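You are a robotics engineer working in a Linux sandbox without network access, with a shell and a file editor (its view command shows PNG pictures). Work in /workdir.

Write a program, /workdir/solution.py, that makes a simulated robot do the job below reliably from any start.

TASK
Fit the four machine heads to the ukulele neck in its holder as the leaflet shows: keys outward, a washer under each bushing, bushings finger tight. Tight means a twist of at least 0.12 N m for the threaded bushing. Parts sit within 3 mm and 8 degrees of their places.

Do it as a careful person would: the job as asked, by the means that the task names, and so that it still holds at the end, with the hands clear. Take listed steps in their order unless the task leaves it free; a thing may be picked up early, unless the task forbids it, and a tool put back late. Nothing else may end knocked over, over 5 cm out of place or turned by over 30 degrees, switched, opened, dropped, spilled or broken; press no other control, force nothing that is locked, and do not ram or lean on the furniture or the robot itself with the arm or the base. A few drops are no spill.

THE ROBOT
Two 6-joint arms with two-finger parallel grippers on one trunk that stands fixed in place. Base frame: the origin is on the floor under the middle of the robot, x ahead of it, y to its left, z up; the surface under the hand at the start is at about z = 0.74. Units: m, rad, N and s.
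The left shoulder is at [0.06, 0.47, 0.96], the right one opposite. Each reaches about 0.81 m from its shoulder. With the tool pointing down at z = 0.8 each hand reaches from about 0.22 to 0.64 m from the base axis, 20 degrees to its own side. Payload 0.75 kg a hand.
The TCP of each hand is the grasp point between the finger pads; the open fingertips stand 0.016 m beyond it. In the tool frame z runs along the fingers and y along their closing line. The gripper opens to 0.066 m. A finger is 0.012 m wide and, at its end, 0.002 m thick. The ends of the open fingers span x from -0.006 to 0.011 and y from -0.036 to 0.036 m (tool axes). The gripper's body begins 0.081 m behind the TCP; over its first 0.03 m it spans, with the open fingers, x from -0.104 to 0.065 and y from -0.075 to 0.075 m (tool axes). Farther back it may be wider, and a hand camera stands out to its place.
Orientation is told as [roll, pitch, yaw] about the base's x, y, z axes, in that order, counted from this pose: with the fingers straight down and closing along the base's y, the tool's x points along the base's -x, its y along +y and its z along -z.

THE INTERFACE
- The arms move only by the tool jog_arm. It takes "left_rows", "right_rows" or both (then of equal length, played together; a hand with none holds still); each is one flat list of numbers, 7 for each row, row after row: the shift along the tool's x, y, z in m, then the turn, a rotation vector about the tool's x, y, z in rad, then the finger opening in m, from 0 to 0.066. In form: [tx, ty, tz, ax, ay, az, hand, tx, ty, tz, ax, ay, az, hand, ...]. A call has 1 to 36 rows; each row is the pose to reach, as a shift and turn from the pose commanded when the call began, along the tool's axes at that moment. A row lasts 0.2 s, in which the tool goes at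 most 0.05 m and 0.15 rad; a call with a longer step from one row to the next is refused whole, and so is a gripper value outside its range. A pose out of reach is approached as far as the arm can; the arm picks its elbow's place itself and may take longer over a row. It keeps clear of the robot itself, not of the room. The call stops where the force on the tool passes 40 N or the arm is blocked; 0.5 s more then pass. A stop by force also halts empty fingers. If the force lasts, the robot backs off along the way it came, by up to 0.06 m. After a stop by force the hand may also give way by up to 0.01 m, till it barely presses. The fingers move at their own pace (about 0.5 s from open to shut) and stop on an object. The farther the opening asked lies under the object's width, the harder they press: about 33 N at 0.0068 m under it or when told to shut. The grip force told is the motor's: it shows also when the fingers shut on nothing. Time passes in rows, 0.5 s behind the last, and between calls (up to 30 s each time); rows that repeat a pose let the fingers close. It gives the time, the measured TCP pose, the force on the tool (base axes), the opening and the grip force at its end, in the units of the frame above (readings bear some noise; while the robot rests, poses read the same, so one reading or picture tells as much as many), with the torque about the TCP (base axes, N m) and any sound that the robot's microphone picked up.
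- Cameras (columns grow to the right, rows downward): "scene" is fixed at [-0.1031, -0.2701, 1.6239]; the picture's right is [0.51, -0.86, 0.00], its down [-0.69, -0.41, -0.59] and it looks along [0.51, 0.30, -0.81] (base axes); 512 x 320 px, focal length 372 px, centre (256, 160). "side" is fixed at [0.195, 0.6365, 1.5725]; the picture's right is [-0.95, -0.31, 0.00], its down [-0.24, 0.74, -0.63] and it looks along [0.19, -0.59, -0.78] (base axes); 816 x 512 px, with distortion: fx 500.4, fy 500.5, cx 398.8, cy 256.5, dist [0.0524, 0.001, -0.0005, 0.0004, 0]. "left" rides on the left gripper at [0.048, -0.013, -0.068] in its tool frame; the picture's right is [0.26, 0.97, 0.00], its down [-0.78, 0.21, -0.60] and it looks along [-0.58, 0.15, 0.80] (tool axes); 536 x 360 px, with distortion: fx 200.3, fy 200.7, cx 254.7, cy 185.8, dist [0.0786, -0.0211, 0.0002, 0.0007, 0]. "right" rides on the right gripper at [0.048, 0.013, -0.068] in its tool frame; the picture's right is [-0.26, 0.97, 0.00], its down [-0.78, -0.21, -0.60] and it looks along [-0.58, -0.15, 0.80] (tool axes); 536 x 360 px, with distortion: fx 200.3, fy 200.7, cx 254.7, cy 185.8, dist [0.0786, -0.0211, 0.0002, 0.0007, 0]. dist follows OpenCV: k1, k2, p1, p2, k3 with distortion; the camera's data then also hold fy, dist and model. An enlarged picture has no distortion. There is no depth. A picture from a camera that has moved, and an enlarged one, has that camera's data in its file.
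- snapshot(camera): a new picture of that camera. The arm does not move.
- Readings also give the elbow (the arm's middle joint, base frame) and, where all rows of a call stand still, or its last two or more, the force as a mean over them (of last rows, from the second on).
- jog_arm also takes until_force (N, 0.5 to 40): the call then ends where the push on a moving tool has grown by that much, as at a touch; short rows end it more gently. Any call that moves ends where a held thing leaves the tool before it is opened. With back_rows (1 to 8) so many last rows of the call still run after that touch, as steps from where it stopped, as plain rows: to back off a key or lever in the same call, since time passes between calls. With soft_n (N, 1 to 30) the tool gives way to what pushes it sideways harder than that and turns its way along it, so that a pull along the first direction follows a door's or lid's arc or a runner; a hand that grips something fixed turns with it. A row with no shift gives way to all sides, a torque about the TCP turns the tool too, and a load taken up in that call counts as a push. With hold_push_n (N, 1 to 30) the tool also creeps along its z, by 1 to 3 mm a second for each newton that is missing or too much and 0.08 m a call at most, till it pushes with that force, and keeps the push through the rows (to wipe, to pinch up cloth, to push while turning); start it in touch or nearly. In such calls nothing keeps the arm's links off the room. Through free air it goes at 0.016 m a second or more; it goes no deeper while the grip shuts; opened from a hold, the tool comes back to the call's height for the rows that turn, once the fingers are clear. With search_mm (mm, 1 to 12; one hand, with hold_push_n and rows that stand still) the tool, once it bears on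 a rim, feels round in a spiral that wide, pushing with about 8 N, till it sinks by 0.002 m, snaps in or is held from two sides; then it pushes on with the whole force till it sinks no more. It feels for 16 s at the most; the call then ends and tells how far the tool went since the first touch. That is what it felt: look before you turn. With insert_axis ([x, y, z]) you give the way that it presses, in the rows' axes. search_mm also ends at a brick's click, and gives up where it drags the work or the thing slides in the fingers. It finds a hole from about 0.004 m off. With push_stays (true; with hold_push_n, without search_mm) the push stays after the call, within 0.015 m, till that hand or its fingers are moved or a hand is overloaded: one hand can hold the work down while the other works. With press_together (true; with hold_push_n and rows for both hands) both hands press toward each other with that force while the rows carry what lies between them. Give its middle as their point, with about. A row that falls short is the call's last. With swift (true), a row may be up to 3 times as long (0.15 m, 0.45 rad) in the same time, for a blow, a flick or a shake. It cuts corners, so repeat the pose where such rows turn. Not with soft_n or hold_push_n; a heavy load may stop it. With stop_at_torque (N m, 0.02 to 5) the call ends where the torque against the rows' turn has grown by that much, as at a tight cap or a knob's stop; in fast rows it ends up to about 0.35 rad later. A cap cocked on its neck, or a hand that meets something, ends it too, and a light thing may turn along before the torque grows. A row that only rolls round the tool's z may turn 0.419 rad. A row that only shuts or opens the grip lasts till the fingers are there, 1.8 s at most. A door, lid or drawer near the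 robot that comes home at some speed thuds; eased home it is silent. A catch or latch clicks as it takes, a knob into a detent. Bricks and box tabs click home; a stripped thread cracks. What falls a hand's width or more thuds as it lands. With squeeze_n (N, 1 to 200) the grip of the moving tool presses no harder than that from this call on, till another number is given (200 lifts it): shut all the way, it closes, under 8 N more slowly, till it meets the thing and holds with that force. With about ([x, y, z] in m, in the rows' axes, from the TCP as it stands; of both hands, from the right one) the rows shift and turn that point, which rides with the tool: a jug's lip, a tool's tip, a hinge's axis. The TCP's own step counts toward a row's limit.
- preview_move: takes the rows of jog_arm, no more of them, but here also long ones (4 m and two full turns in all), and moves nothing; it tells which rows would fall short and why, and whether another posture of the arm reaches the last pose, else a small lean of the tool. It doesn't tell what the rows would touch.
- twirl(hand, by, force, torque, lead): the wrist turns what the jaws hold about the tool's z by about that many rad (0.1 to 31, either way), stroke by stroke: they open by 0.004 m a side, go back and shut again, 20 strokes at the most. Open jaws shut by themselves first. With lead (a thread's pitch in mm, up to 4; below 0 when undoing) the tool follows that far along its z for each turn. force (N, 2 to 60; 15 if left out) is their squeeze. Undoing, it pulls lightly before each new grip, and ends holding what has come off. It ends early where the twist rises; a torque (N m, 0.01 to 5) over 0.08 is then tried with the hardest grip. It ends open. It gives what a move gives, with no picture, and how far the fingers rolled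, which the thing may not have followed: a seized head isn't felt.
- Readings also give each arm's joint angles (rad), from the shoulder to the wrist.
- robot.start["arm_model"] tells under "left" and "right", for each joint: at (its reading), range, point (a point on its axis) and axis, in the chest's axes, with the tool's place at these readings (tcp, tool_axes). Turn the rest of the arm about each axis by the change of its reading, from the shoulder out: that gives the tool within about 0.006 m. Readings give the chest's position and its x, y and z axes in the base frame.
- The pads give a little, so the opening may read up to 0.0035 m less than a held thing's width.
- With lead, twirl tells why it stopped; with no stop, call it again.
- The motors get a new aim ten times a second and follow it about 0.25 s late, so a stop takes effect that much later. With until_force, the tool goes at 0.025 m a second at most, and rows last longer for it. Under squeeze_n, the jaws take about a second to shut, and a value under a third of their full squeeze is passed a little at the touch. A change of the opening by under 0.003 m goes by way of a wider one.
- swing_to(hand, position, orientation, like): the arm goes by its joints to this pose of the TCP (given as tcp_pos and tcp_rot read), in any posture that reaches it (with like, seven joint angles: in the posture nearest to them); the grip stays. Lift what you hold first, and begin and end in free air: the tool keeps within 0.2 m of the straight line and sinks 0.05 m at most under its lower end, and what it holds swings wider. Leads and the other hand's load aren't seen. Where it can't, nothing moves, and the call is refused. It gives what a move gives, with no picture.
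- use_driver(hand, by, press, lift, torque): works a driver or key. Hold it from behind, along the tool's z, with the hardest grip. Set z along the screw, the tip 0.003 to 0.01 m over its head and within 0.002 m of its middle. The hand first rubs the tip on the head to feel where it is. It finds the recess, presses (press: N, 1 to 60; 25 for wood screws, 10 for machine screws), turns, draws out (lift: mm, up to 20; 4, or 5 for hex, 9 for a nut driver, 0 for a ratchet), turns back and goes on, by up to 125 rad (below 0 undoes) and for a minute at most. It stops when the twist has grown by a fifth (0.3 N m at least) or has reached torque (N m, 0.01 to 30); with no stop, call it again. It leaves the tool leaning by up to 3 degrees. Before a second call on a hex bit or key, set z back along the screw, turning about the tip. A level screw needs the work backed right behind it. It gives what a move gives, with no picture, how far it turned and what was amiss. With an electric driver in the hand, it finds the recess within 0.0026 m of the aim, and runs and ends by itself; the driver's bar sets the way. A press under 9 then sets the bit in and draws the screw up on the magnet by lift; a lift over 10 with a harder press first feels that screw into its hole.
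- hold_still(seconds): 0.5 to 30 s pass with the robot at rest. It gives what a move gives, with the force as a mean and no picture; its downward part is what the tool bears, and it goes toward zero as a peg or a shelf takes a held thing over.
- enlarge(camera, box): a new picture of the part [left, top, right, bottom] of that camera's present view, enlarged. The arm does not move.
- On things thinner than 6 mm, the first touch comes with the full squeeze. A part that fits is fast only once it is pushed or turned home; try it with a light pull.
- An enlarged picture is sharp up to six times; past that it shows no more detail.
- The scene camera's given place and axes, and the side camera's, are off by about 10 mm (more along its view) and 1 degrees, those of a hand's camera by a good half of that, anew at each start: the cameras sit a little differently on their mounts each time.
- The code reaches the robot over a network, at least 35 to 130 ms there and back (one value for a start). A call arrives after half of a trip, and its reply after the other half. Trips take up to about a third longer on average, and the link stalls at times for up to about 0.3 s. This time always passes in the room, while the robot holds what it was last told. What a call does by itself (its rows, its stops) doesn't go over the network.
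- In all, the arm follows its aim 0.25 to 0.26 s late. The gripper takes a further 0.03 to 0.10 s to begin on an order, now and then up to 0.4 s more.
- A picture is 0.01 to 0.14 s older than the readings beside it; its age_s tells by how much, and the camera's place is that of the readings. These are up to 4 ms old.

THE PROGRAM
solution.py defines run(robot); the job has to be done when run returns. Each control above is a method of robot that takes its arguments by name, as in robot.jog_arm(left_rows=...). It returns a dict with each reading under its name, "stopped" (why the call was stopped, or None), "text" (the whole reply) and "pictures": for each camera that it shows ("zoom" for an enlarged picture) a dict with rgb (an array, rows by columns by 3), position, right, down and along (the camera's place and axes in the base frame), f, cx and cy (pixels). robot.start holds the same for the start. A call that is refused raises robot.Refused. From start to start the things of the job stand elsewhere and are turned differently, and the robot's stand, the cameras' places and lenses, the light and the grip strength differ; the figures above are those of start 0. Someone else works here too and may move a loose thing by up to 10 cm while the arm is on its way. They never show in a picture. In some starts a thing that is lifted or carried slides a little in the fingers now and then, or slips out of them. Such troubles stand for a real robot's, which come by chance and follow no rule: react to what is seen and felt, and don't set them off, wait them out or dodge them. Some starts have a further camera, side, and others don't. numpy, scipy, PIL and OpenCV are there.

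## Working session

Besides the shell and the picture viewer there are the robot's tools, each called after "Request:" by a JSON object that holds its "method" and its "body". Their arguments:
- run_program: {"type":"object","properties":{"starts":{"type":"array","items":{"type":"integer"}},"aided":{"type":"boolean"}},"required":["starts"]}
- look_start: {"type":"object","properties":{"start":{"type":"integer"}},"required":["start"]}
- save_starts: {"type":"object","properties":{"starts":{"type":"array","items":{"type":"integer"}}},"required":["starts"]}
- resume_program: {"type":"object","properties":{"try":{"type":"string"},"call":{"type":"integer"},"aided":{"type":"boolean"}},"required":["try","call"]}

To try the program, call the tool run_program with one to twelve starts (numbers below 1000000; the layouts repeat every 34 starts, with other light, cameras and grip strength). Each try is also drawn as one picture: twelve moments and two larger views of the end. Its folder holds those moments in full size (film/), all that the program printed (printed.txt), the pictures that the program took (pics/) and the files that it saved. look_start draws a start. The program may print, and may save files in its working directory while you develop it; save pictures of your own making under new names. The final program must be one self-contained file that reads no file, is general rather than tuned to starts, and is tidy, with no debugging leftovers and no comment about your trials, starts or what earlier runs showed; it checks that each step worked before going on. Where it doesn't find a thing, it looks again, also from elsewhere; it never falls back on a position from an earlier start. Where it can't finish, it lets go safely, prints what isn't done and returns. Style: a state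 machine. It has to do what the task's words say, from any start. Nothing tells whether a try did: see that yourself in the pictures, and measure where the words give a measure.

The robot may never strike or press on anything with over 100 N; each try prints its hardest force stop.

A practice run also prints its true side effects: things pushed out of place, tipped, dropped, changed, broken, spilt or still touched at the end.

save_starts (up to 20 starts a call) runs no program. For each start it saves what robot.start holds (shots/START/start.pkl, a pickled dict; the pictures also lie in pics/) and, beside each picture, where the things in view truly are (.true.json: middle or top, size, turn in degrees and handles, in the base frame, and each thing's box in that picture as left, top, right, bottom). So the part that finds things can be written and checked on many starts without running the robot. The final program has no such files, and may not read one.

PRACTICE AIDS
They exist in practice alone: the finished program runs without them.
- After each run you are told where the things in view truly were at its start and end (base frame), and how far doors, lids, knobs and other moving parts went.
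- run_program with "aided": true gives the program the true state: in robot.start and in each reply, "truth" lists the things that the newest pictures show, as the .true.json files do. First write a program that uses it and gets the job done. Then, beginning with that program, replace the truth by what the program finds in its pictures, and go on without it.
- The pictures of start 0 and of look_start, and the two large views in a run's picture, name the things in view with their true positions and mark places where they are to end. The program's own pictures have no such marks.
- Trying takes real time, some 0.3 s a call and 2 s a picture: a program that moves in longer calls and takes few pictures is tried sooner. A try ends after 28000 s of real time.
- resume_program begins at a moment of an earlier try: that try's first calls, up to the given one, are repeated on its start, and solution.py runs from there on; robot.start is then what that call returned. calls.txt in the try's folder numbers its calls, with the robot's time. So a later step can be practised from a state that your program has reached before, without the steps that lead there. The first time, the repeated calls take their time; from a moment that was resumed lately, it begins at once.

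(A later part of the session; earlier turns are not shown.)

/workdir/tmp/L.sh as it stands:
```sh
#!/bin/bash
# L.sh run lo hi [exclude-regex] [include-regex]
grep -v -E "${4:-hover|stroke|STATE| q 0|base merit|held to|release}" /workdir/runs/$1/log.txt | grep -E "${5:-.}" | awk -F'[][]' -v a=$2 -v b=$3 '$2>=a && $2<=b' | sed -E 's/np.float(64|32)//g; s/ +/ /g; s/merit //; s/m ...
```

Request:
{"method": "run_program", "body": {"starts": [20,21,22,23,24,25,26,27,28,29,30,31]}}

```text
start 20: the program ran to its end; ended at 2708 s after 1426 calls; force stops 0; side effects: none; picture: runs/038_start20/film.png
truly, at the start (base frame, m): machine head middle [0.468, -0.212, 0.765], turned 131.0 degrees; machine head middle [0.573, -0.204, 0.765], turned 65.0 degrees; machine head middle [0.572, -0.3, 0.765], turned 144.0 degrees; machine head middle [0.504, -0.313, 0.765], turned 1.0 degrees; bass ukulele neck middle [0.342, 0.118, 0.754], turned -87.0 degrees; washer middle [0.322, -0.192, 0.759], turned -93.0 degrees; washer middle [0.32, -0.237, 0.759], turned -93.0 degrees; washer middle [0.318, -0.282, 0.759], turned -93.0 degrees; washer middle [0.316, -0.327, 0.759], turned -93.0 degrees; threaded bushing middle [0.26, 0.188, 0.747], turned -170.0 degrees; threaded bushing middle [0.267, -0.146, 0.747], turned 146.0 degrees; threaded bushing middle [0.264, -0.201, 0.747], turned 49.0 degrees; threaded bushing middle [0.622, -0.135, 0.747], turned 3.0 degrees; washer board middle [0.344, -0.261, 0.749], turned -93.0 degrees; control knob middle [0.33, 0.45, 0.758], turned -90.0 degrees; control knob middle [0.4, 0.45, 0.758], turned -90.0 degrees
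truly, at the end (base frame, m): machine head middle [0.545, -0.058, 0.783], turned -92.0 degrees; machine head middle [0.465, -0.003, 0.783], turned 89.0 degrees; machine head middle [0.465, -0.057, 0.783], turned 89.0 degrees; machine head middle [0.545, -0.003, 0.783], turned -91.0 degrees; bass ukulele neck middle [0.505, 0.125, 0.788], turned -90.0 degrees; washer middle [0.528, -0.003, 0.789], turned -39.0 degrees; washer middle [0.482, -0.003, 0.789], turned -28.0 degrees; washer middle [0.528, -0.057, 0.789], turned -43.0 degrees; washer middle [0.482, -0.057, 0.789], turned -39.0 degrees; threaded bushing middle [0.482, -0.057, 0.789], turned -1.0 degrees; threaded bushing middle [0.482, -0.003, 0.789], turned 63.0 degrees; threaded bushing middle [0.528, -0.057, 0.789], turned -68.0 degrees; threaded bushing middle [0.528, -0.003, 0.789], turned -15.0 degrees; control knob middle [0.33, 0.45, 0.758], turned -90.0 degrees; control knob middle [0.4, 0.45, 0.758], turned -90.0 degrees; knob board middle [0.365, 0.485, 0.748], turned -90.0 degrees
Tighten: stopped in row 10 (right hand): the held thing left the tool; the commanded pose is now the measured one.
Done: all parts are fitted and the bushings are tight.

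start 21: the program ran to its end; ended at 2430 s after 1321 calls; force stops 0; side effects: none; picture: runs/038_start21/film.png
truly, at the start (base frame, m): machine head middle [0.445, -0.314, 0.765], turned -117.0 degrees; machine head middle [0.529, -0.179, 0.765], turned 121.0 degrees; machine head middle [0.444, -0.206, 0.765], turned 90.0 degrees; machine head middle [0.552, -0.325, 0.765], turned -174.0 degrees; bass ukulele neck middle [0.348, 0.128, 0.754], turned -97.0 degrees; washer middle [0.315, -0.183, 0.759], turned -90.0 degrees; washer middle [0.315, -0.228, 0.759], turned -90.0 degrees; washer middle [0.315, -0.273, 0.759], turned -90.0 degrees; washer middle [0.315, -0.318, 0.759], turned -90.0 degrees; threaded bushing middle [0.58, -0.237, 0.747], turned -166.0 degrees; threaded bushing middle [0.261, -0.254, 0.747], turned 79.0 degrees; threaded bushing middle [0.491, -0.25, 0.747], turned 57.0 degrees; threaded bushing middle [0.264, -0.175, 0.747], turned -44.0 degrees; washer board middle [0.34, -0.25, 0.749], turned -90.0 degrees; leaflet middle [0.753, 0.013, 0.873], turned -89.0 degrees
truly, at the end (base frame, m): machine head middle [0.545, -0.057, 0.783], turned -91.0 degrees; machine head middle [0.465, -0.057, 0.783], turned 89.0 degrees; machine head middle [0.465, -0.002, 0.783], turned 88.0 degrees; machine head middle [0.545, -0.004, 0.783], turned -91.0 degrees; bass ukulele neck middle [0.506, 0.125, 0.788], turned -90.0 degrees; washer middle [0.482, -0.003, 0.789], turned -43.0 degrees; washer middle [0.528, -0.003, 0.789], turned -25.0 degrees; washer middle [0.528, -0.057, 0.789], turned 157.0 degrees; washer middle [0.482, -0.057, 0.789], turned -51.0 degrees; threaded bushing middle [0.482, -0.003,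 0.789], turned 174.0 degrees; threaded bushing middle [0.482, -0.057, 0.789], turned -96.0 degrees; threaded bushing middle [0.528, -0.003, 0.789], turned -17.0 degrees; threaded bushing middle [0.528, -0.057, 0.789], turned 164.0 degrees; control knob middle [0.33, 0.45, 0.758], turned -90.0 degrees; switch tip middle [0.33, 0.52, 0.759], turned -90.0 degrees; control knob middle [0.4, 0.45, 0.758], turned -90.0 degrees
Pick: the machine head isn't seen in the fingers.
Done: all parts are fitted and the bushings are tight.

start 22: the program ran to its end; ended at 2373 s after 1343 calls; force stops 0; side effects: none; picture: runs/038_start22/film.png
truly, at the start (base frame, m): machine head middle [0.394, 0.182, 0.765], turned -11.0 degrees; machine head middle [0.418, -0.239, 0.765], turned -44.0 degrees; machine head middle [0.619, -0.209, 0.765], turned -166.0 degrees; machine head middle [0.63, -0.109, 0.765], turned -14.0 degrees; bass ukulele neck middle [0.31, 0.188, 0.754], turned -90.0 degrees; washer middle [0.274, -0.122, 0.759], turned -96.0 degrees; washer middle [0.269, -0.167, 0.759], turned -96.0 degrees; washer middle [0.265, -0.212, 0.759], turned -96.0 degrees; washer middle [0.26, -0.257, 0.759], turned -96.0 degrees; threaded bushing middle [0.259, -0.315, 0.747], turned 165.0 degrees; threaded bushing middle [0.58, -0.092, 0.747], turned -47.0 degrees; threaded bushing middle [0.493, -0.189, 0.747], turned -18.0 degrees; threaded bushing middle [0.381, -0.109, 0.747], turned 103.0 degrees; washer board middle [0.292, -0.192, 0.749], turned -96.0 degrees; leaflet middle [0.649, 0.166, 0.873], turned -90.0 degrees
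truly, at the end (base frame, m): machine head middle [0.495, 0.047, 0.783], turned -91.0 degrees; machine head middle [0.495, -0.007, 0.783], turned -91.0 degrees; machine head middle [0.415, 0.047, 0.783], turned 88.0 degrees; machine head middle [0.415, -0.007, 0.783], turned 88.0 degrees; bass ukulele neck middle [0.455, 0.175, 0.788], turned -90.0 degrees; washer middle [0.478, -0.007, 0.789], turned 158.0 degrees; washer middle [0.478, 0.047, 0.789], turned 152.0 degrees; washer middle [0.432, 0.047, 0.789], turned 158.0 degrees; washer middle [0.432, -0.007, 0.789], turned 139.0 degrees; threaded bushing middle [0.432, -0.007, 0.789], turned 57.0 degrees; threaded bushing middle [0.478, 0.047, 0.789], turned -62.0 degrees; threaded bushing middle [0.478, -0.007, 0.789], turned -3.0 degrees; threaded bushing middle [0.432, 0.047, 0.789], turned -104.0 degrees; control knob middle [0.28, 0.5, 0.758], turned -90.0 degrees; control knob middle [0.35, 0.5, 0.758], turned -90.0 degrees; knob board middle [0.315, 0.535, 0.748], turned -90.0 degrees
Done: all parts are fitted and the bushings are tight.

start 23: the program ran to its end; ended at 3782 s after 2188 calls; force stops 0; side effects: none; picture: runs/038_start23/film.png
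truly, at the start (base frame, m): machine head middle [0.518, -0.194, 0.765], turned 43.0 degrees; machine head middle [0.459, -0.298, 0.765], turned -177.0 degrees; machine head middle [0.615, -0.336, 0.765], turned -33.0 degrees; machine head middle [0.608, -0.183, 0.765], turned 156.0 degrees; bass ukulele neck middle [0.362, 0.172, 0.754], turned -90.0 degrees; washer middle [0.31, -0.199, 0.759], turned -89.0 degrees; washer middle [0.311, -0.244, 0.759], turned -89.0 degrees; washer middle [0.312, -0.289, 0.759], turned -89.0 degrees; washer middle [0.313, -0.334, 0.759], turned -89.0 degrees; threaded bushing middle [0.425, -0.138, 0.747], turned -53.0 degrees; threaded bushing middle [0.291, -0.104, 0.747], turned 1.0 degrees; threaded bushing middle [0.515, -0.323, 0.747], turned -176.0 degrees; threaded bushing middle [0.264, 0.023, 0.747], turned -107.0 degrees; washer board middle [0.337, -0.266, 0.749], turned -89.0 degrees; control knob middle [0.33, 0.45, 0.758], turned -90.0 degrees; control knob middle [0.4, 0.45, 0.758], turned -90.0 degrees
truly, at the end (base frame, m): machine head middle [0.465, -0.003, 0.783], turned 90.0 degrees; machine head middle [0.545, -0.003, 0.783], turned -90.0 degrees; machine head middle [0.545, -0.057, 0.783], turned -90.0 degrees; machine head middle [0.465, -0.057, 0.783], turned 90.0 degrees; bass ukulele neck middle [0.505, 0.125, 0.788], turned -90.0 degrees; washer middle [0.482, -0.003, 0.789], turned -12.0 degrees; washer middle [0.528, -0.002, 0.789], turned -35.0 degrees; washer middle [0.527, -0.058, 0.789], turned -110.0 degrees; washer middle [0.314, -0.333, 0.751], turned -19.0 degrees; threaded bushing middle [0.431, -0.137, 0.747], turned -64.0 degrees; threaded bushing middle [0.291, -0.104, 0.747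], turned 1.0 degrees; threaded bushing middle [0.515, -0.323, 0.747], turned -176.0 degrees; threaded bushing middle [0.264, 0.023, 0.747], turned -107.0 degrees; control knob middle [0.33, 0.45, 0.758], turned -90.0 degrees; switch tip middle [0.33, 0.52, 0.759], turned -90.0 degrees; control knob middle [0.4, 0.45, 0.758], turned -90.0 degrees
Pick: the fingers missed the washer.
Choose: no washer was found.
Choose: no washer was found.
Choose: no washer was found.
Choose: no washer was found.
Choose: no washer was found.
Choose: no washer was found.
Choose: no washer was found.
Choose: no washer was found.
Choose: no washer was found.
Choose: no washer was found.
Choose: no washer was found.
Choose: no washer was found.
Choose: no washer was found.
Not done - washer: 1 not fitted; bushing: 4 not fitted.

start 24: the program ran to its end; ended at 2290 s after 1301 calls; force stops 0; side effects: none; picture: runs/038_start24/film.png
truly, at the start (base frame, m): machine head middle [0.225, -0.046, 0.765], turned 101.0 degrees; machine head middle [0.454, -0.217, 0.765], turned -18.0 degrees; machine head middle [0.436, -0.301, 0.765], turned -112.0 degrees; machine head middle [0.568, -0.269, 0.765], turned -31.0 degrees; bass ukulele neck middle [0.301, 0.219, 0.754], turned -82.0 degrees; washer middle [0.272, -0.113, 0.759], turned -86.0 degrees; washer middle [0.275, -0.158, 0.759], turned -86.0 degrees; washer middle [0.278, -0.203, 0.759], turned -86.0 degrees; washer middle [0.281, -0.248, 0.759], turned -86.0 degrees; threaded bushing middle [0.405, -0.12, 0.747], turned -164.0 degrees; threaded bushing middle [0.213, -0.177, 0.747], turned 55.0 degrees; threaded bushing middle [0.397, -0.252, 0.747], turned -91.0 degrees; threaded bushing middle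 [0.556, -0.15, 0.747], turned 52.0 degrees; washer board middle [0.302, -0.179, 0.749], turned -86.0 degrees
truly, at the end (base frame, m): machine head middle [0.495, 0.047, 0.783], turned -92.0 degrees; machine head middle [0.415, -0.006, 0.783], turned 88.0 degrees; machine head middle [0.415, 0.048, 0.783], turned 88.0 degrees; machine head middle [0.495, -0.007, 0.783], turned -92.0 degrees; bass ukulele neck middle [0.455, 0.175, 0.788], turned -90.0 degrees; washer middle [0.478, 0.047, 0.789], turned 135.0 degrees; washer middle [0.478, -0.007, 0.789], turned -41.0 degrees; washer middle [0.432, 0.047, 0.789], turned -33.0 degrees; washer middle [0.432, -0.007, 0.789], turned -36.0 degrees; threaded bushing middle [0.478, -0.007, 0.789], turned 179.0 degrees; threaded bushing middle [0.432, -0.007, 0.789], turned -123.0 degrees; threaded bushing middle [0.432, 0.047, 0.789], turned -18.0 degrees; threaded bushing middle [0.478, 0.047, 0.789], turned -7.0 degrees; control knob middle [0.28, 0.5, 0.758], turned -90.0 degrees; control knob middle [0.35, 0.5, 0.758], turned -90.0 degrees; switch tip middle [0.28, 0.57, 0.759], turned -90.0 degrees
Pick: the machine head is no longer there.
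Done: all parts are fitted and the bushings are tight.

start 25: the program ran to its end; ended at 2108 s after 1169 calls; force stops 0; side effects: none; picture: runs/038_start25/film.png
truly, at the start (base frame, m): machine head middle [0.453, -0.052, 0.765], turned 12.0 degrees; machine head middle [0.516, 0.006, 0.765], turned -177.0 degrees; machine head middle [0.567, -0.177, 0.765], turned -67.0 degrees; machine head middle [0.384, -0.148, 0.765], turned -162.0 degrees; bass ukulele neck middle [0.27, 0.288, 0.754], turned -85.0 degrees; washer middle [0.233, -0.038, 0.759], turned -77.0 degrees; washer middle [0.243, -0.082, 0.759], turned -77.0 degrees; washer middle [0.253, -0.126, 0.759], turned -77.0 degrees; washer middle [0.262, -0.169, 0.759], turned -77.0 degrees; threaded bushing middle [0.298, -0.088, 0.757], turned 81.0 degrees; threaded bushing middle [0.456, 0.026, 0.747], turned 93.0 degrees; threaded bushing middle [0.391, -0.07, 0.747], turned 12.0 degrees; threaded bushing middle [0.34, 0.029, 0.747], turned -125.0 degrees; washer board middle [0.272, -0.098, 0.749], turned -77.0 degrees; leaflet middle [0.66, 0.164, 0.873], turned -91.0 degrees
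truly, at the end (base frame, m): machine head middle [0.415, 0.094, 0.783], turned 88.0 degrees; machine head middle [0.495, 0.092, 0.783], turned -92.0 degrees; machine head middle [0.495, 0.147, 0.783], turned -92.0 degrees; machine head middle [0.415, 0.148, 0.783], turned 89.0 degrees; bass ukulele neck middle [0.456, 0.275, 0.788], turned -90.0 degrees; washer middle [0.478, 0.093, 0.789], turned 29.0 degrees; washer middle [0.432, 0.093, 0.789], turned 64.0 degrees; washer middle [0.478, 0.147, 0.789], turned -180.0 degrees; washer middle [0.432, 0.147, 0.789], turned -178.0 degrees; threaded bushing middle [0.432, 0.093, 0.789], turned 75.0 degrees; threaded bushing middle [0.478, 0.147, 0.789], turned 114.0 degrees; threaded bushing middle [0.432, 0.147, 0.789], turned -3.0 degrees; threaded bushing middle [0.478, 0.093, 0.789], turned -154.0 degrees; control knob middle [0.28, 0.6, 0.758], turned -90.0 degrees; control knob middle [0.35, 0.6, 0.758], turned -90.0 degrees; knob board middle [0.315, 0.635, 0.748], turned -90.0 degrees
Done: all parts are fitted and the bushings are tight.

start 26: the program ran to its end; ended at 2516 s after 1366 calls; force stops 0; side effects: none; picture: runs/038_start26/film.png
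truly, at the start (base frame, m): machine head middle [0.509, -0.176, 0.765], turned -129.0 degrees; machine head middle [0.491, -0.238, 0.765], turned 92.0 degrees; machine head middle [0.505, -0.305, 0.765], turned -33.0 degrees; machine head middle [0.658, -0.265, 0.765], turned -161.0 degrees; bass ukulele neck middle [0.319, 0.084, 0.754], turned -90.0 degrees; washer middle [0.315, -0.183, 0.759], turned -90.0 degrees; washer middle [0.315, -0.228, 0.759], turned -90.0 degrees; washer middle [0.315, -0.273, 0.759], turned -90.0 degrees; washer middle [0.315, -0.318, 0.759], turned -90.0 degrees; threaded bushing middle [0.262, -0.189, 0.747], turned 75.0 degrees; threaded bushing middle [0.435, -0.143, 0.747], turned -15.0 degrees; threaded bushing middle [0.39, 0.07, 0.747], turned 71.0 degrees; threaded bushing middle [0.422, -0.3, 0.747], turned -78.0 degrees; washer board middle [0.34, -0.25, 0.749], turned -90.0 degrees; leaflet middle [0.77, 0.114, 0.873], turned -101.0 degrees
truly, at the end (base frame, m): machine head middle [0.545, -0.004, 0.783], turned -92.0 degrees; machine head middle [0.465, -0.003, 0.783], turned 88.0 degrees; machine head middle [0.545, -0.057, 0.783], turned -91.0 degrees; machine head middle [0.465, -0.056, 0.783], turned 88.0 degrees; bass ukulele neck middle [0.505, 0.125, 0.788], turned -90.0 degrees; washer middle [0.528, -0.003, 0.789], turned -43.0 degrees; washer middle [0.482, -0.003, 0.789], turned -26.0 degrees; washer middle [0.528, -0.057, 0.789], turned -40.0 degrees; washer middle [0.482, -0.057, 0.789], turned -56.0 degrees; threaded bushing middle [0.482, -0.057, 0.789], turned -71.0 degrees; threaded bushing middle [0.482, -0.003, 0.789], turned -1.0 degrees; threaded bushing middle [0.528, -0.003, 0.789],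 turned 46.0 degrees; threaded bushing middle [0.528, -0.057, 0.789], turned -11.0 degrees; control knob middle [0.33, 0.45, 0.758], turned -90.0 degrees; switch tip middle [0.33, 0.52, 0.759], turned -90.0 degrees; control knob middle [0.4, 0.45, 0.758], turned -90.0 degrees
Done: all parts are fitted and the bushings are tight.

start 27: the program ran to its end; ended at 2160 s after 1186 calls; force stops 0; side effects: none; picture: runs/038_start27/film.png
truly, at the start (base frame, m): machine head middle [0.399, -0.16, 0.765], turned 89.0 degrees; machine head middle [0.482, -0.17, 0.765], turned 118.0 degrees; machine head middle [0.568, -0.07, 0.765], turned -72.0 degrees; machine head middle [0.591, -0.255, 0.765], turned -135.0 degrees; bass ukulele neck middle [0.29, 0.155, 0.754], turned -90.0 degrees; washer middle [0.258, -0.134, 0.759], turned -92.0 degrees; washer middle [0.257, -0.179, 0.759], turned -92.0 degrees; washer middle [0.255, -0.224, 0.759], turned -92.0 degrees; washer middle [0.254, -0.269, 0.759], turned -92.0 degrees; threaded bushing middle [0.222, 0.077, 0.747], turned 153.0 degrees; threaded bushing middle [0.418, -0.094, 0.747], turned -105.0 degrees; threaded bushing middle [0.36, -0.058, 0.747], turned -11.0 degrees; threaded bushing middle [0.332, -0.152, 0.757], turned 0.0 degrees; washer board middle [0.281, -0.203, 0.749], turned -92.0 degrees; leaflet middle [0.758, 0.118, 0.873], turned -93.0 degrees
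truly, at the end (base frame, m): machine head middle [0.415, -0.006, 0.783], turned 89.0 degrees; machine head middle [0.415, 0.048, 0.783], turned 88.0 degrees; machine head middle [0.495, 0.046, 0.783], turned -92.0 degrees; machine head middle [0.495, -0.007, 0.783], turned -90.0 degrees; bass ukulele neck middle [0.455, 0.175, 0.788], turned -90.0 degrees; washer middle [0.478, 0.047, 0.789], turned 152.0 degrees; washer middle [0.478, -0.007, 0.789], turned 151.0 degrees; washer middle [0.432, 0.047, 0.789], turned 154.0 degrees; washer middle [0.432, -0.007, 0.789], turned 166.0 degrees; threaded bushing middle [0.478, 0.047, 0.789], turned -105.0 degrees; threaded bushing middle [0.478, -0.007, 0.789], turned -129.0 degrees; threaded bushing middle [0.432, -0.007, 0.789], turned -5.0 degrees; threaded bushing middle [0.432, 0.047, 0.789], turned 34.0 degrees; control knob middle [0.28, 0.5, 0.758], turned -90.0 degrees; control knob middle [0.35, 0.5, 0.758], turned -90.0 degrees; knob board middle [0.315, 0.535, 0.748], turned -90.0 degrees
Done: all parts are fitted and the bushings are tight.

start 28: the program ran to its end; ended at 2919 s after 1622 calls; force stops 0; side effects: none; picture: runs/038_start28/film.png
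truly, at the start (base frame, m): machine head middle [0.276, 0.028, 0.765], turned -176.0 degrees; machine head middle [0.544, -0.147, 0.765], turned -85.0 degrees; machine head middle [0.459, -0.192, 0.765], turned 82.0 degrees; machine head middle [0.59, -0.272, 0.765], turned -48.0 degrees; bass ukulele neck middle [0.36, 0.15, 0.754], turned -88.0 degrees; washer middle [0.308, -0.125, 0.759], turned -95.0 degrees; washer middle [0.304, -0.17, 0.759], turned -95.0 degrees; washer middle [0.3, -0.215, 0.759], turned -95.0 degrees; washer middle [0.296, -0.26, 0.759], turned -95.0 degrees; threaded bushing middle [0.459, -0.114, 0.747], turned 125.0 degrees; threaded bushing middle [0.569, -0.215, 0.747], turned -17.0 degrees; threaded bushing middle [0.36, -0.3, 0.747], turned -152.0 degrees; threaded bushing middle [0.43, -0.291, 0.747], turned 157.0 degrees; washer board middle [0.327, -0.194, 0.749], turned -95.0 degrees; leaflet middle [0.741, -0.042, 0.873], turned -89.0 degrees
truly, at the end (base frame, m): machine head middle [0.545, 0.047, 0.783], turned -90.0 degrees; machine head middle [0.545, -0.007, 0.783], turned -91.0 degrees; machine head middle [0.465, -0.006, 0.783], turned 88.0 degrees; machine head middle [0.465, 0.047, 0.783], turned 89.0 degrees; bass ukulele neck middle [0.505, 0.175, 0.788], turned -90.0 degrees; washer middle [0.528, -0.007, 0.789], turned 129.0 degrees; washer middle [0.528, 0.047, 0.789], turned 148.0 degrees; washer middle [0.482, 0.047, 0.789], turned 155.0 degrees; washer middle [0.482, -0.007, 0.789], turned -42.0 degrees; threaded bushing middle [0.528, 0.047, 0.789], turned -180.0 degrees; threaded bushing middle [0.482, -0.007, 0.789], turned -66.0 degrees; threaded bushing middle [0.482, 0.047, 0.789], turned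 -40.0 degrees; threaded bushing middle [0.528, -0.007, 0.789], turned 56.0 degrees; control knob middle [0.33, 0.5, 0.758], turned -90.0 degrees; control knob middle [0.4, 0.5, 0.758], turned -90.0 degrees; switch tip middle [0.33, 0.57, 0.759], turned -90.0 degrees
Place: stopped in row 9 (right hand): the held thing left the tool; the commanded pose is now the measured one.
Place: the neck has left the fingers.
Done: all parts are fitted and the bushings are tight.

start 29: the program ran to its end; ended at 2090 s after 1210 calls; force stops 0; side effects: none; picture: runs/038_start29/film.png
truly, at the start (base frame, m): machine head middle [0.616, -0.159, 0.765], turned -21.0 degrees; machine head middle [0.51, -0.103, 0.765], turned 112.0 degrees; machine head middle [0.434, -0.174, 0.765], turned -13.0 degrees; machine head middle [0.469, -0.248, 0.765], turned 121.0 degrees; bass ukulele neck middle [0.28, 0.219, 0.754], turned -93.0 degrees; washer middle [0.255, -0.141, 0.759], turned -87.0 degrees; washer middle [0.257, -0.186, 0.759], turned -87.0 degrees; washer middle [0.259, -0.231, 0.759], turned -87.0 degrees; washer middle [0.262, -0.276, 0.759], turned -87.0 degrees; threaded bushing middle [0.366, 0.245, 0.747], turned 175.0 degrees; threaded bushing middle [0.236, -0.081, 0.747], turned -134.0 degrees; threaded bushing middle [0.58, -0.226, 0.747], turned -71.0 degrees; threaded bushing middle [0.315, -0.078, 0.747], turned 100.0 degrees; washer board middle [0.283, -0.207, 0.749], turned -87.0 degrees; leaflet middle [0.719, 0.109, 0.873], turned -84.0 degrees
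truly, at the end (base frame, m): machine head middle [0.415, 0.048, 0.783], turned 89.0 degrees; machine head middle [0.415, -0.006, 0.783], turned 88.0 degrees; machine head middle [0.495, 0.047, 0.783], turned -90.0 degrees; machine head middle [0.495, -0.007, 0.783], turned -91.0 degrees; bass ukulele neck middle [0.455, 0.175, 0.788], turned -90.0 degrees; washer middle [0.478, -0.007, 0.789], turned 171.0 degrees; washer middle [0.478, 0.047, 0.789], turned 159.0 degrees; washer middle [0.432, -0.007, 0.789], turned 157.0 degrees; washer middle [0.432, 0.047, 0.789], turned 158.0 degrees; threaded bushing middle [0.432, -0.007, 0.789], turned 72.0 degrees; threaded bushing middle [0.432, 0.047, 0.789], turned -50.0 degrees; threaded bushing middle [0.478, -0.007, 0.789], turned -64.0 degrees; threaded bushing middle [0.478, 0.047, 0.789], turned 79.0 degrees; control knob middle [0.28, 0.5, 0.758], turned -90.0 degrees; control knob middle [0.35, 0.5, 0.758], turned -90.0 degrees; switch tip middle [0.28, 0.57, 0.759], turned -90.0 degrees
Pick: the bushing is no longer there.
Done: all parts are fitted and the bushings are tight.

start 30: the program ran to its end; ended at 2545 s after 1468 calls; force stops 0; side effects: none; picture: runs/038_start30/film.png
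truly, at the start (base frame, m): machine head middle [0.439, -0.245, 0.765], turned -169.0 degrees; machine head middle [0.532, -0.021, 0.765], turned 80.0 degrees; machine head middle [0.603, -0.207, 0.765], turned -45.0 degrees; machine head middle [0.528, -0.081, 0.765], turned -90.0 degrees; bass ukulele neck middle [0.341, 0.242, 0.754], turned -96.0 degrees; washer middle [0.318, -0.043, 0.759], turned -89.0 degrees; washer middle [0.318, -0.088, 0.759], turned -89.0 degrees; washer middle [0.319, -0.133, 0.759], turned -89.0 degrees; washer middle [0.319, -0.178, 0.759], turned -89.0 degrees; threaded bushing middle [0.454, -0.116, 0.747], turned 114.0 degrees; threaded bushing middle [0.246, -0.186, 0.747], turned 166.0 degrees; threaded bushing middle [0.357, -0.259, 0.747], turned 123.0 degrees; threaded bushing middle [0.266, -0.044, 0.747], turned -107.0 degrees; washer board middle [0.344, -0.111, 0.749], turned -89.0 degrees
truly, at the end (base frame, m): machine head middle [0.545, 0.043, 0.783], turned -91.0 degrees; machine head middle [0.465, 0.044, 0.783], turned 88.0 degrees; machine head middle [0.465, 0.097, 0.783], turned 88.0 degrees; machine head middle [0.545, 0.097, 0.783], turned -92.0 degrees; bass ukulele neck middle [0.505, 0.225, 0.788], turned -90.0 degrees; washer middle [0.528, 0.043, 0.789], turned -103.0 degrees; washer middle [0.482, 0.043, 0.789], turned -121.0 degrees; washer middle [0.482, 0.097, 0.789], turned -169.0 degrees; washer middle [0.528, 0.097, 0.789], turned -114.0 degrees; threaded bushing middle [0.528, 0.097, 0.789], turned -152.0 degrees; threaded bushing middle [0.482, 0.043, 0.789], turned 60.0 degrees; threaded bushing middle [0.482, 0.097, 0.789], turned -8.0 degrees; threaded bushing middle [0.528, 0.043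, 0.789], turned -29.0 degrees; control knob middle [0.33, 0.55, 0.758], turned -90.0 degrees; control knob middle [0.4, 0.55, 0.758], turned -90.0 degrees; knob board middle [0.365, 0.585, 0.748], turned -90.0 degrees
Pick: the washer doesn't lie as it seemed to.
Pick: the fingers missed the washer.
Done: all parts are fitted and the bushings are tight.

start 31: the program ran to its end; ended at 2455 s after 1344 calls; force stops 0; side effects: none; picture: runs/038_start31/film.png
truly, at the start (base frame, m): machine head middle [0.563, -0.123, 0.765], turned -95.0 degrees; machine head middle [0.541, -0.316, 0.765], turned -92.0 degrees; machine head middle [0.463, -0.275, 0.765], turned -15.0 degrees; machine head middle [0.614, -0.225, 0.765], turned 99.0 degrees; bass ukulele neck middle [0.328, 0.129, 0.754], turned -99.0 degrees; washer middle [0.324, -0.195, 0.759], turned -96.0 degrees; washer middle [0.319, -0.24, 0.759], turned -96.0 degrees; washer middle [0.314, -0.285, 0.759], turned -96.0 degrees; washer middle [0.309, -0.33, 0.759], turned -96.0 degrees; threaded bushing middle [0.547, -0.195, 0.747], turned -159.0 degrees; threaded bushing middle [0.243, -0.318, 0.747], turned -2.0 degrees; threaded bushing middle [0.386, -0.134, 0.747], turned 14.0 degrees; threaded bushing middle [0.439, -0.228, 0.747], turned -178.0 degrees; washer board middle [0.341, -0.265, 0.749], turned -96.0 degrees
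truly, at the end (base frame, m): machine head middle [0.545, -0.004, 0.783], turned -91.0 degrees; machine head middle [0.545, -0.057, 0.783], turned -91.0 degrees; machine head middle [0.465, -0.003, 0.783], turned 89.0 degrees; machine head middle [0.465, -0.056, 0.783], turned 88.0 degrees; bass ukulele neck middle [0.505, 0.125, 0.788], turned -90.0 degrees; washer middle [0.528, -0.003, 0.789], turned -29.0 degrees; washer middle [0.482, -0.003, 0.789], turned -22.0 degrees; washer middle [0.528, -0.057, 0.789], turned -42.0 degrees; washer middle [0.482, -0.057, 0.789], turned -55.0 degrees; threaded bushing middle [0.528, -0.003, 0.789], turned 166.0 degrees; threaded bushing middle [0.528, -0.057, 0.789], turned -134.0 degrees; threaded bushing middle [0.482, -0.003, 0.789], turned -6.0 degrees; threaded bushing middle [0.482, -0.057, 0.789], turned -151.0 degrees; control knob middle [0.33, 0.45, 0.758], turned -90.0 degrees; switch tip middle [0.33, 0.52, 0.759], turned -90.0 degrees; control knob middle [0.4, 0.45, 0.758], turned -90.0 degrees
Done: all parts are fitted and the bushings are tight.
```

```bash
cd /workdir; ls runs | tail -15; wc -l src/*; W=170 tmp/L.sh 038_start23 1 100000 'tile|candidate|inhand|stroke' | tail -80
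```

```text
037_start147
037_start151
037_start155
038_start20
038_start21
038_start22
038_start23
038_start24
038_start25
038_start26
038_start27
038_start28
038_start29
038_start30
038_start31
   104 src/p1_geometry.py
   119 src/p2_shapes.py
    86 src/p2b_things.py
   220 src/p3_vision.py
   321 src/p4_arm.py
   162 src/p5_bench.py
   197 src/p6_parts.py
   310 src/p7_bench.py
   610 src/p8_job.py
  2129 total
[1693] examine washer board 0.81 len 1155 lean 1 [364.9 -205.55 749.4] [0.39 0.59 -0.13] mm [0.68 -0.04 0.05] deg 
[1698] examine bushing 0.78 len 163 lean 0 [520.3 -318.51 746.78] [0.28 0.11 -0.02] mm [0.04 -0.01 4.72] deg [(0, 0.78), (0, 0.78)]
[1699] examine bushing 0.70 len 161 lean 0 [435.16 -132.94 746.8] [-0.04 -0.38 0.18] mm [0.01 -0.01 -0.2] deg [(0, 0.7), (0, 0.7)]
[1704] examine bushing 0.80 len 164 lean 0 [294.1 -102.31 746.82] [-0.1 -0.15 0.05] mm [-0.01 -0.01 1.61] deg [(0, 0.79), (0, 0.8), (180, 0.39)]
[1707] examine bushing 0.88 len 145 lean 0 [266.11 25.03 746.86] [-0.16 -0.1 0.15] mm [0.03 0.02 0.43] deg [(0, 0.88), (0, 0.88)]
[1801] STOCK [('washer board', [365, -206, 749], 1, 0.81), ('bushing', [520, -318, 747], 0, 0.78), ('bushing', [435, -133, 747], 0, 0.7), ('bushing', [294, -102, 747], 0,
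[1801] STATE CHOOSE time 3089.2 cpu 309
[1801] SETBACK no washer was found
[1801] STATE RECOVER time 3089.2 cpu 309
[1802] STATE INSPECT time 3090.6 cpu 309
[1806] base 0.68 len 0.18 [-0.3 -0.05 -0.36] mm [0.01 -0.16 -0.12] deg
[1807] post 0.88 len 0.048 [0.14 -0.39 0.01]
[1807] fitted washer 0 0.79 [-1.14 -0.46 0.13] lean 0.3 yaw 0.3
[1808] base 0.49 len 0.26 [-0.11 0.41 -0.66] mm [-0.29 -0.2 -0.24] deg
[1809] post 0.90 len 0.048 [0.13 -0.31 0.01]
[1809] fitted washer 1 0.17 [0.21 0.43 2.82] lean 0.4 yaw 0.1
[1810] base 0.65 len 0.45 [-0.63 0.03 -0.31] mm [-0.55 -0.14 -0.1] deg
[1811] post 0.80 len 0.048 [0.47 -0.64 0.01]
[1811] fitted washer 2 0.87 [-0.77 0.79 0.28] lean 0.6 yaw -0.0
[1812] base 0.54 len 0.55 [-0.82 -0.58 -0.11] mm [-0.09 0.1 0.12] deg
[1813] post 0.90 len 0.048 [0.46 -0.15 0.01]
[1813] fitted washer 3 0.82 [0.15 0.22 0.13] lean 0.2 yaw 0.1
[1813] STATE SURVEY time 3099.5 cpu 310
[1817] examine washer board 0.87 len 1155 lean 0 [367.33 -205.23 748.11] [0.48 -0.51 0.03] mm [0.33 0.08 0.15] deg 
[1822] examine bushing 0.79 len 168 lean 0 [520.9 -318.76 746.75] [0.16 0.02 -0.06] mm [0.03 -0.01 1.51] deg [(0, 0.79), (0, 0.79)]
[1823] examine bushing 0.76 len 159 lean 0 [435.2 -133.34 746.83] [0.12 -0.34 0.17] mm [0.01 -0.04 -0.31] deg [(0, 0.76), (0, 0.76)]
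[1828] examine bushing 0.80 len 167 lean 0 [294.35 -101.97 746.81] [-0.28 -0.15 0.01] mm [0.02 0.01 3.53] deg [(0, 0.8), (0, 0.8)]
[1831] examine bushing 0.87 len 145 lean 0 [266.29 24.78 746.87] [-0.16 -0.12 0.16] mm [0.01 0.01 0.51] deg [(0, 0.87), (0, 0.86)]
[1937] STOCK [('washer board', [367, -206, 748], 0, 0.87), ('bushing', [521, -319, 747], 0, 0.79), ('bushing', [435, -134, 747], 0, 0.76), ('bushing', [294, -102, 747], 0
[1937] STATE CHOOSE time 3334.6 cpu 335
[1937] SETBACK no washer was found
[1937] STATE RECOVER time 3334.6 cpu 335
[1938] STATE INSPECT time 3336.0 cpu 335
[1942] base 0.68 len 0.19 [-0.42 -0.34 -0.48] mm [-0.05 -0.17 -0.11] deg
[1943] post 0.92 len 0.048 [0.14 -0.4 0.01]
[1943] fitted washer 0 0.79 [-1.15 -0.48 0.15] lean 0.2 yaw 0.3
[1944] base 0.52 len 0.27 [-0.13 0.26 -0.96] mm [-0.29 -0.28 -0.39] deg
[1945] post 0.88 len 0.048 [0.18 -0.42 0.01]
[1945] fitted washer 1 0.17 [0.73 0.54 2.29] lean 1.1 yaw -0.4
[1946] base 0.64 len 0.47 [-0.84 -1.1 -0.11] mm [0.18 0.21 0.12] deg
[1947] post 0.82 len 0.048 [0.48 -0.32 0.01]
[1947] fitted washer 2 0.85 [-0.06 0.48 -0.17] lean 0.2 yaw -0.6
[1948] base 0.53 len 0.57 [-0.87 -1.11 -0.22] mm [0.05 0.2 0.06] deg
[1949] post 0.86 len 0.048 [0.75 -0.1 0.01]
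[1949] fitted washer 3 0.90 [0.18 0.18 0.07] lean 0.1 yaw -0.2
[1949] STATE SURVEY time 3343.4 cpu 336
[1953] examine washer board 0.80 len 1149 lean 1 [364.9 -205.46 749.38] [0.46 0.74 -0.41] mm [0.43 0.01 0.06] deg 
[1958] examine bushing 0.78 len 164 lean 0 [520. -318.48 746.76] [0.13 0.08 -0.14] mm [0.07 0.02 3.12] deg [(0, 0.78), (0, 0.77), (180, 0.37)]
[1959] examine bushing 0.72 len 161 lean 0 [435.07 -133.02 746.81] [-0.33 -0.28 0.2] mm [0.02 -0.01 0.73] deg [(0, 0.72), (0, 0.72)]
[1964] examine bushing 0.79 len 162 lean 0 [294.12 -102.35 746.82] [-0.06 -0.12 -0.] mm [-0.01 -0.01 1.94] deg [(0, 0.79), (0, 0.79), (180, 0.38)]
[1967] examine bushing 0.86 len 145 lean 0 [266.22 24.81 746.85] [-0.13 0.01 0.12] mm [0.03 0.03 0.44] deg [(0, 0.86), (0, 0.85)]
[2058] STOCK [('washer board', [366, -206, 749], 1, 0.8), ('bushing', [520, -318, 747], 0, 0.78), ('bushing', [435, -133, 747], 0, 0.72), ('bushing', [294, -102, 747], 0,
[2058] STATE CHOOSE time 3544.8 cpu 359
[2058] SETBACK no washer was found
[2058] STATE RECOVER time 3544.8 cpu 359
[2059] STATE INSPECT time 3546.1 cpu 359
[2062] base 0.63 len 0.23 [-0.3 -0.24 -0.04] mm [0.43 -0.17 -0.03] deg
[2063] post 0.93 len 0.048 [0.33 -0.42 0.01]
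[2063] fitted washer 0 0.80 [-1.09 -0.5 0.16] lean 0.3 yaw 0.3
[2064] base 0.51 len 0.33 [0.2 -0.04 -0.21] mm [0.63 0.02 0.1] deg
[2065] post 0.85 len 0.048 [1.11 -0.44 0.02]
[2065] fitted washer 1 0.20 [-0.45 -0.51 2.72] lean 0.8 yaw -0.0
[2066] base 0.54 len 0.50 [-0.5 -0.62 0.63] mm [0.23 0.14 0.11] deg
[2067] post 0.77 len 0.048 [0.63 -0.44 0.01]
[2067] fitted washer 2 0.94 [-0.18 0.52 -0.07] lean 0.4 yaw -0.6
[2068] base 0.58 len 0.60 [-0.36 -0.38 0.52] mm [0.25 0.13 0.04] deg
[2069] post 0.91 len 0.048 [0.73 -0.19 0.01]
[2069] fitted washer 3 0.84 [0.04 0.26 0.32] lean 0.4 yaw 0.1
[2069] STATE SURVEY time 3550.4 cpu 360
[2073] examine washer board 0.88 len 1141 lean 0 [364.56 -205.19 749.53] [0.33 2.11 -1.46] mm [-0.54 0.09 0.18] deg 
[2078] examine bushing 0.76 len 168 lean 0 [519.96 -318.53 746.75] [0.18 -0.04 -0.1] mm [0.06 -0.01 3.01] deg [(0, 0.76), (0, 0.76)]
[2079] examine bushing 0.74 len 159 lean 0 [434.68 -133.24 746.83] [0.04 -0.38 0.14] mm [0. -0.02 0.62] deg [(0, 0.74), (0, 0.74)]
[2084] examine bushing 0.79 len 167 lean 0 [294.1 -101.56 746.8] [0.07 -0.57 0.04] mm [0.02 -0. 3.85] deg [(0, 0.79), (0, 0.79)]
[2087] examine bushing 0.87 len 145 lean 0 [266.16 25.06 746.86] [-0.11 -0.14 0.14] mm [0.02 0.01 0.31] deg [(0, 0.87), (0, 0.87)]
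[2187] STOCK [('washer board', [367, -206, 748], 0, 0.88), ('bushing', [520, -318, 747], 0, 0.76), ('bushing', [435, -134, 747], 0, 0.74), ('bushing', [294, -102, 747], 0
[2187] STATE CHOOSE time 3780.4 cpu 384
[2187] SETBACK no washer was found
[2187] STATE GIVE_UP time 3780.4 cpu 384
[2187] STATE FINISH time 3780.4 cpu 384
[2188] end; real 3502 cpu 384
```

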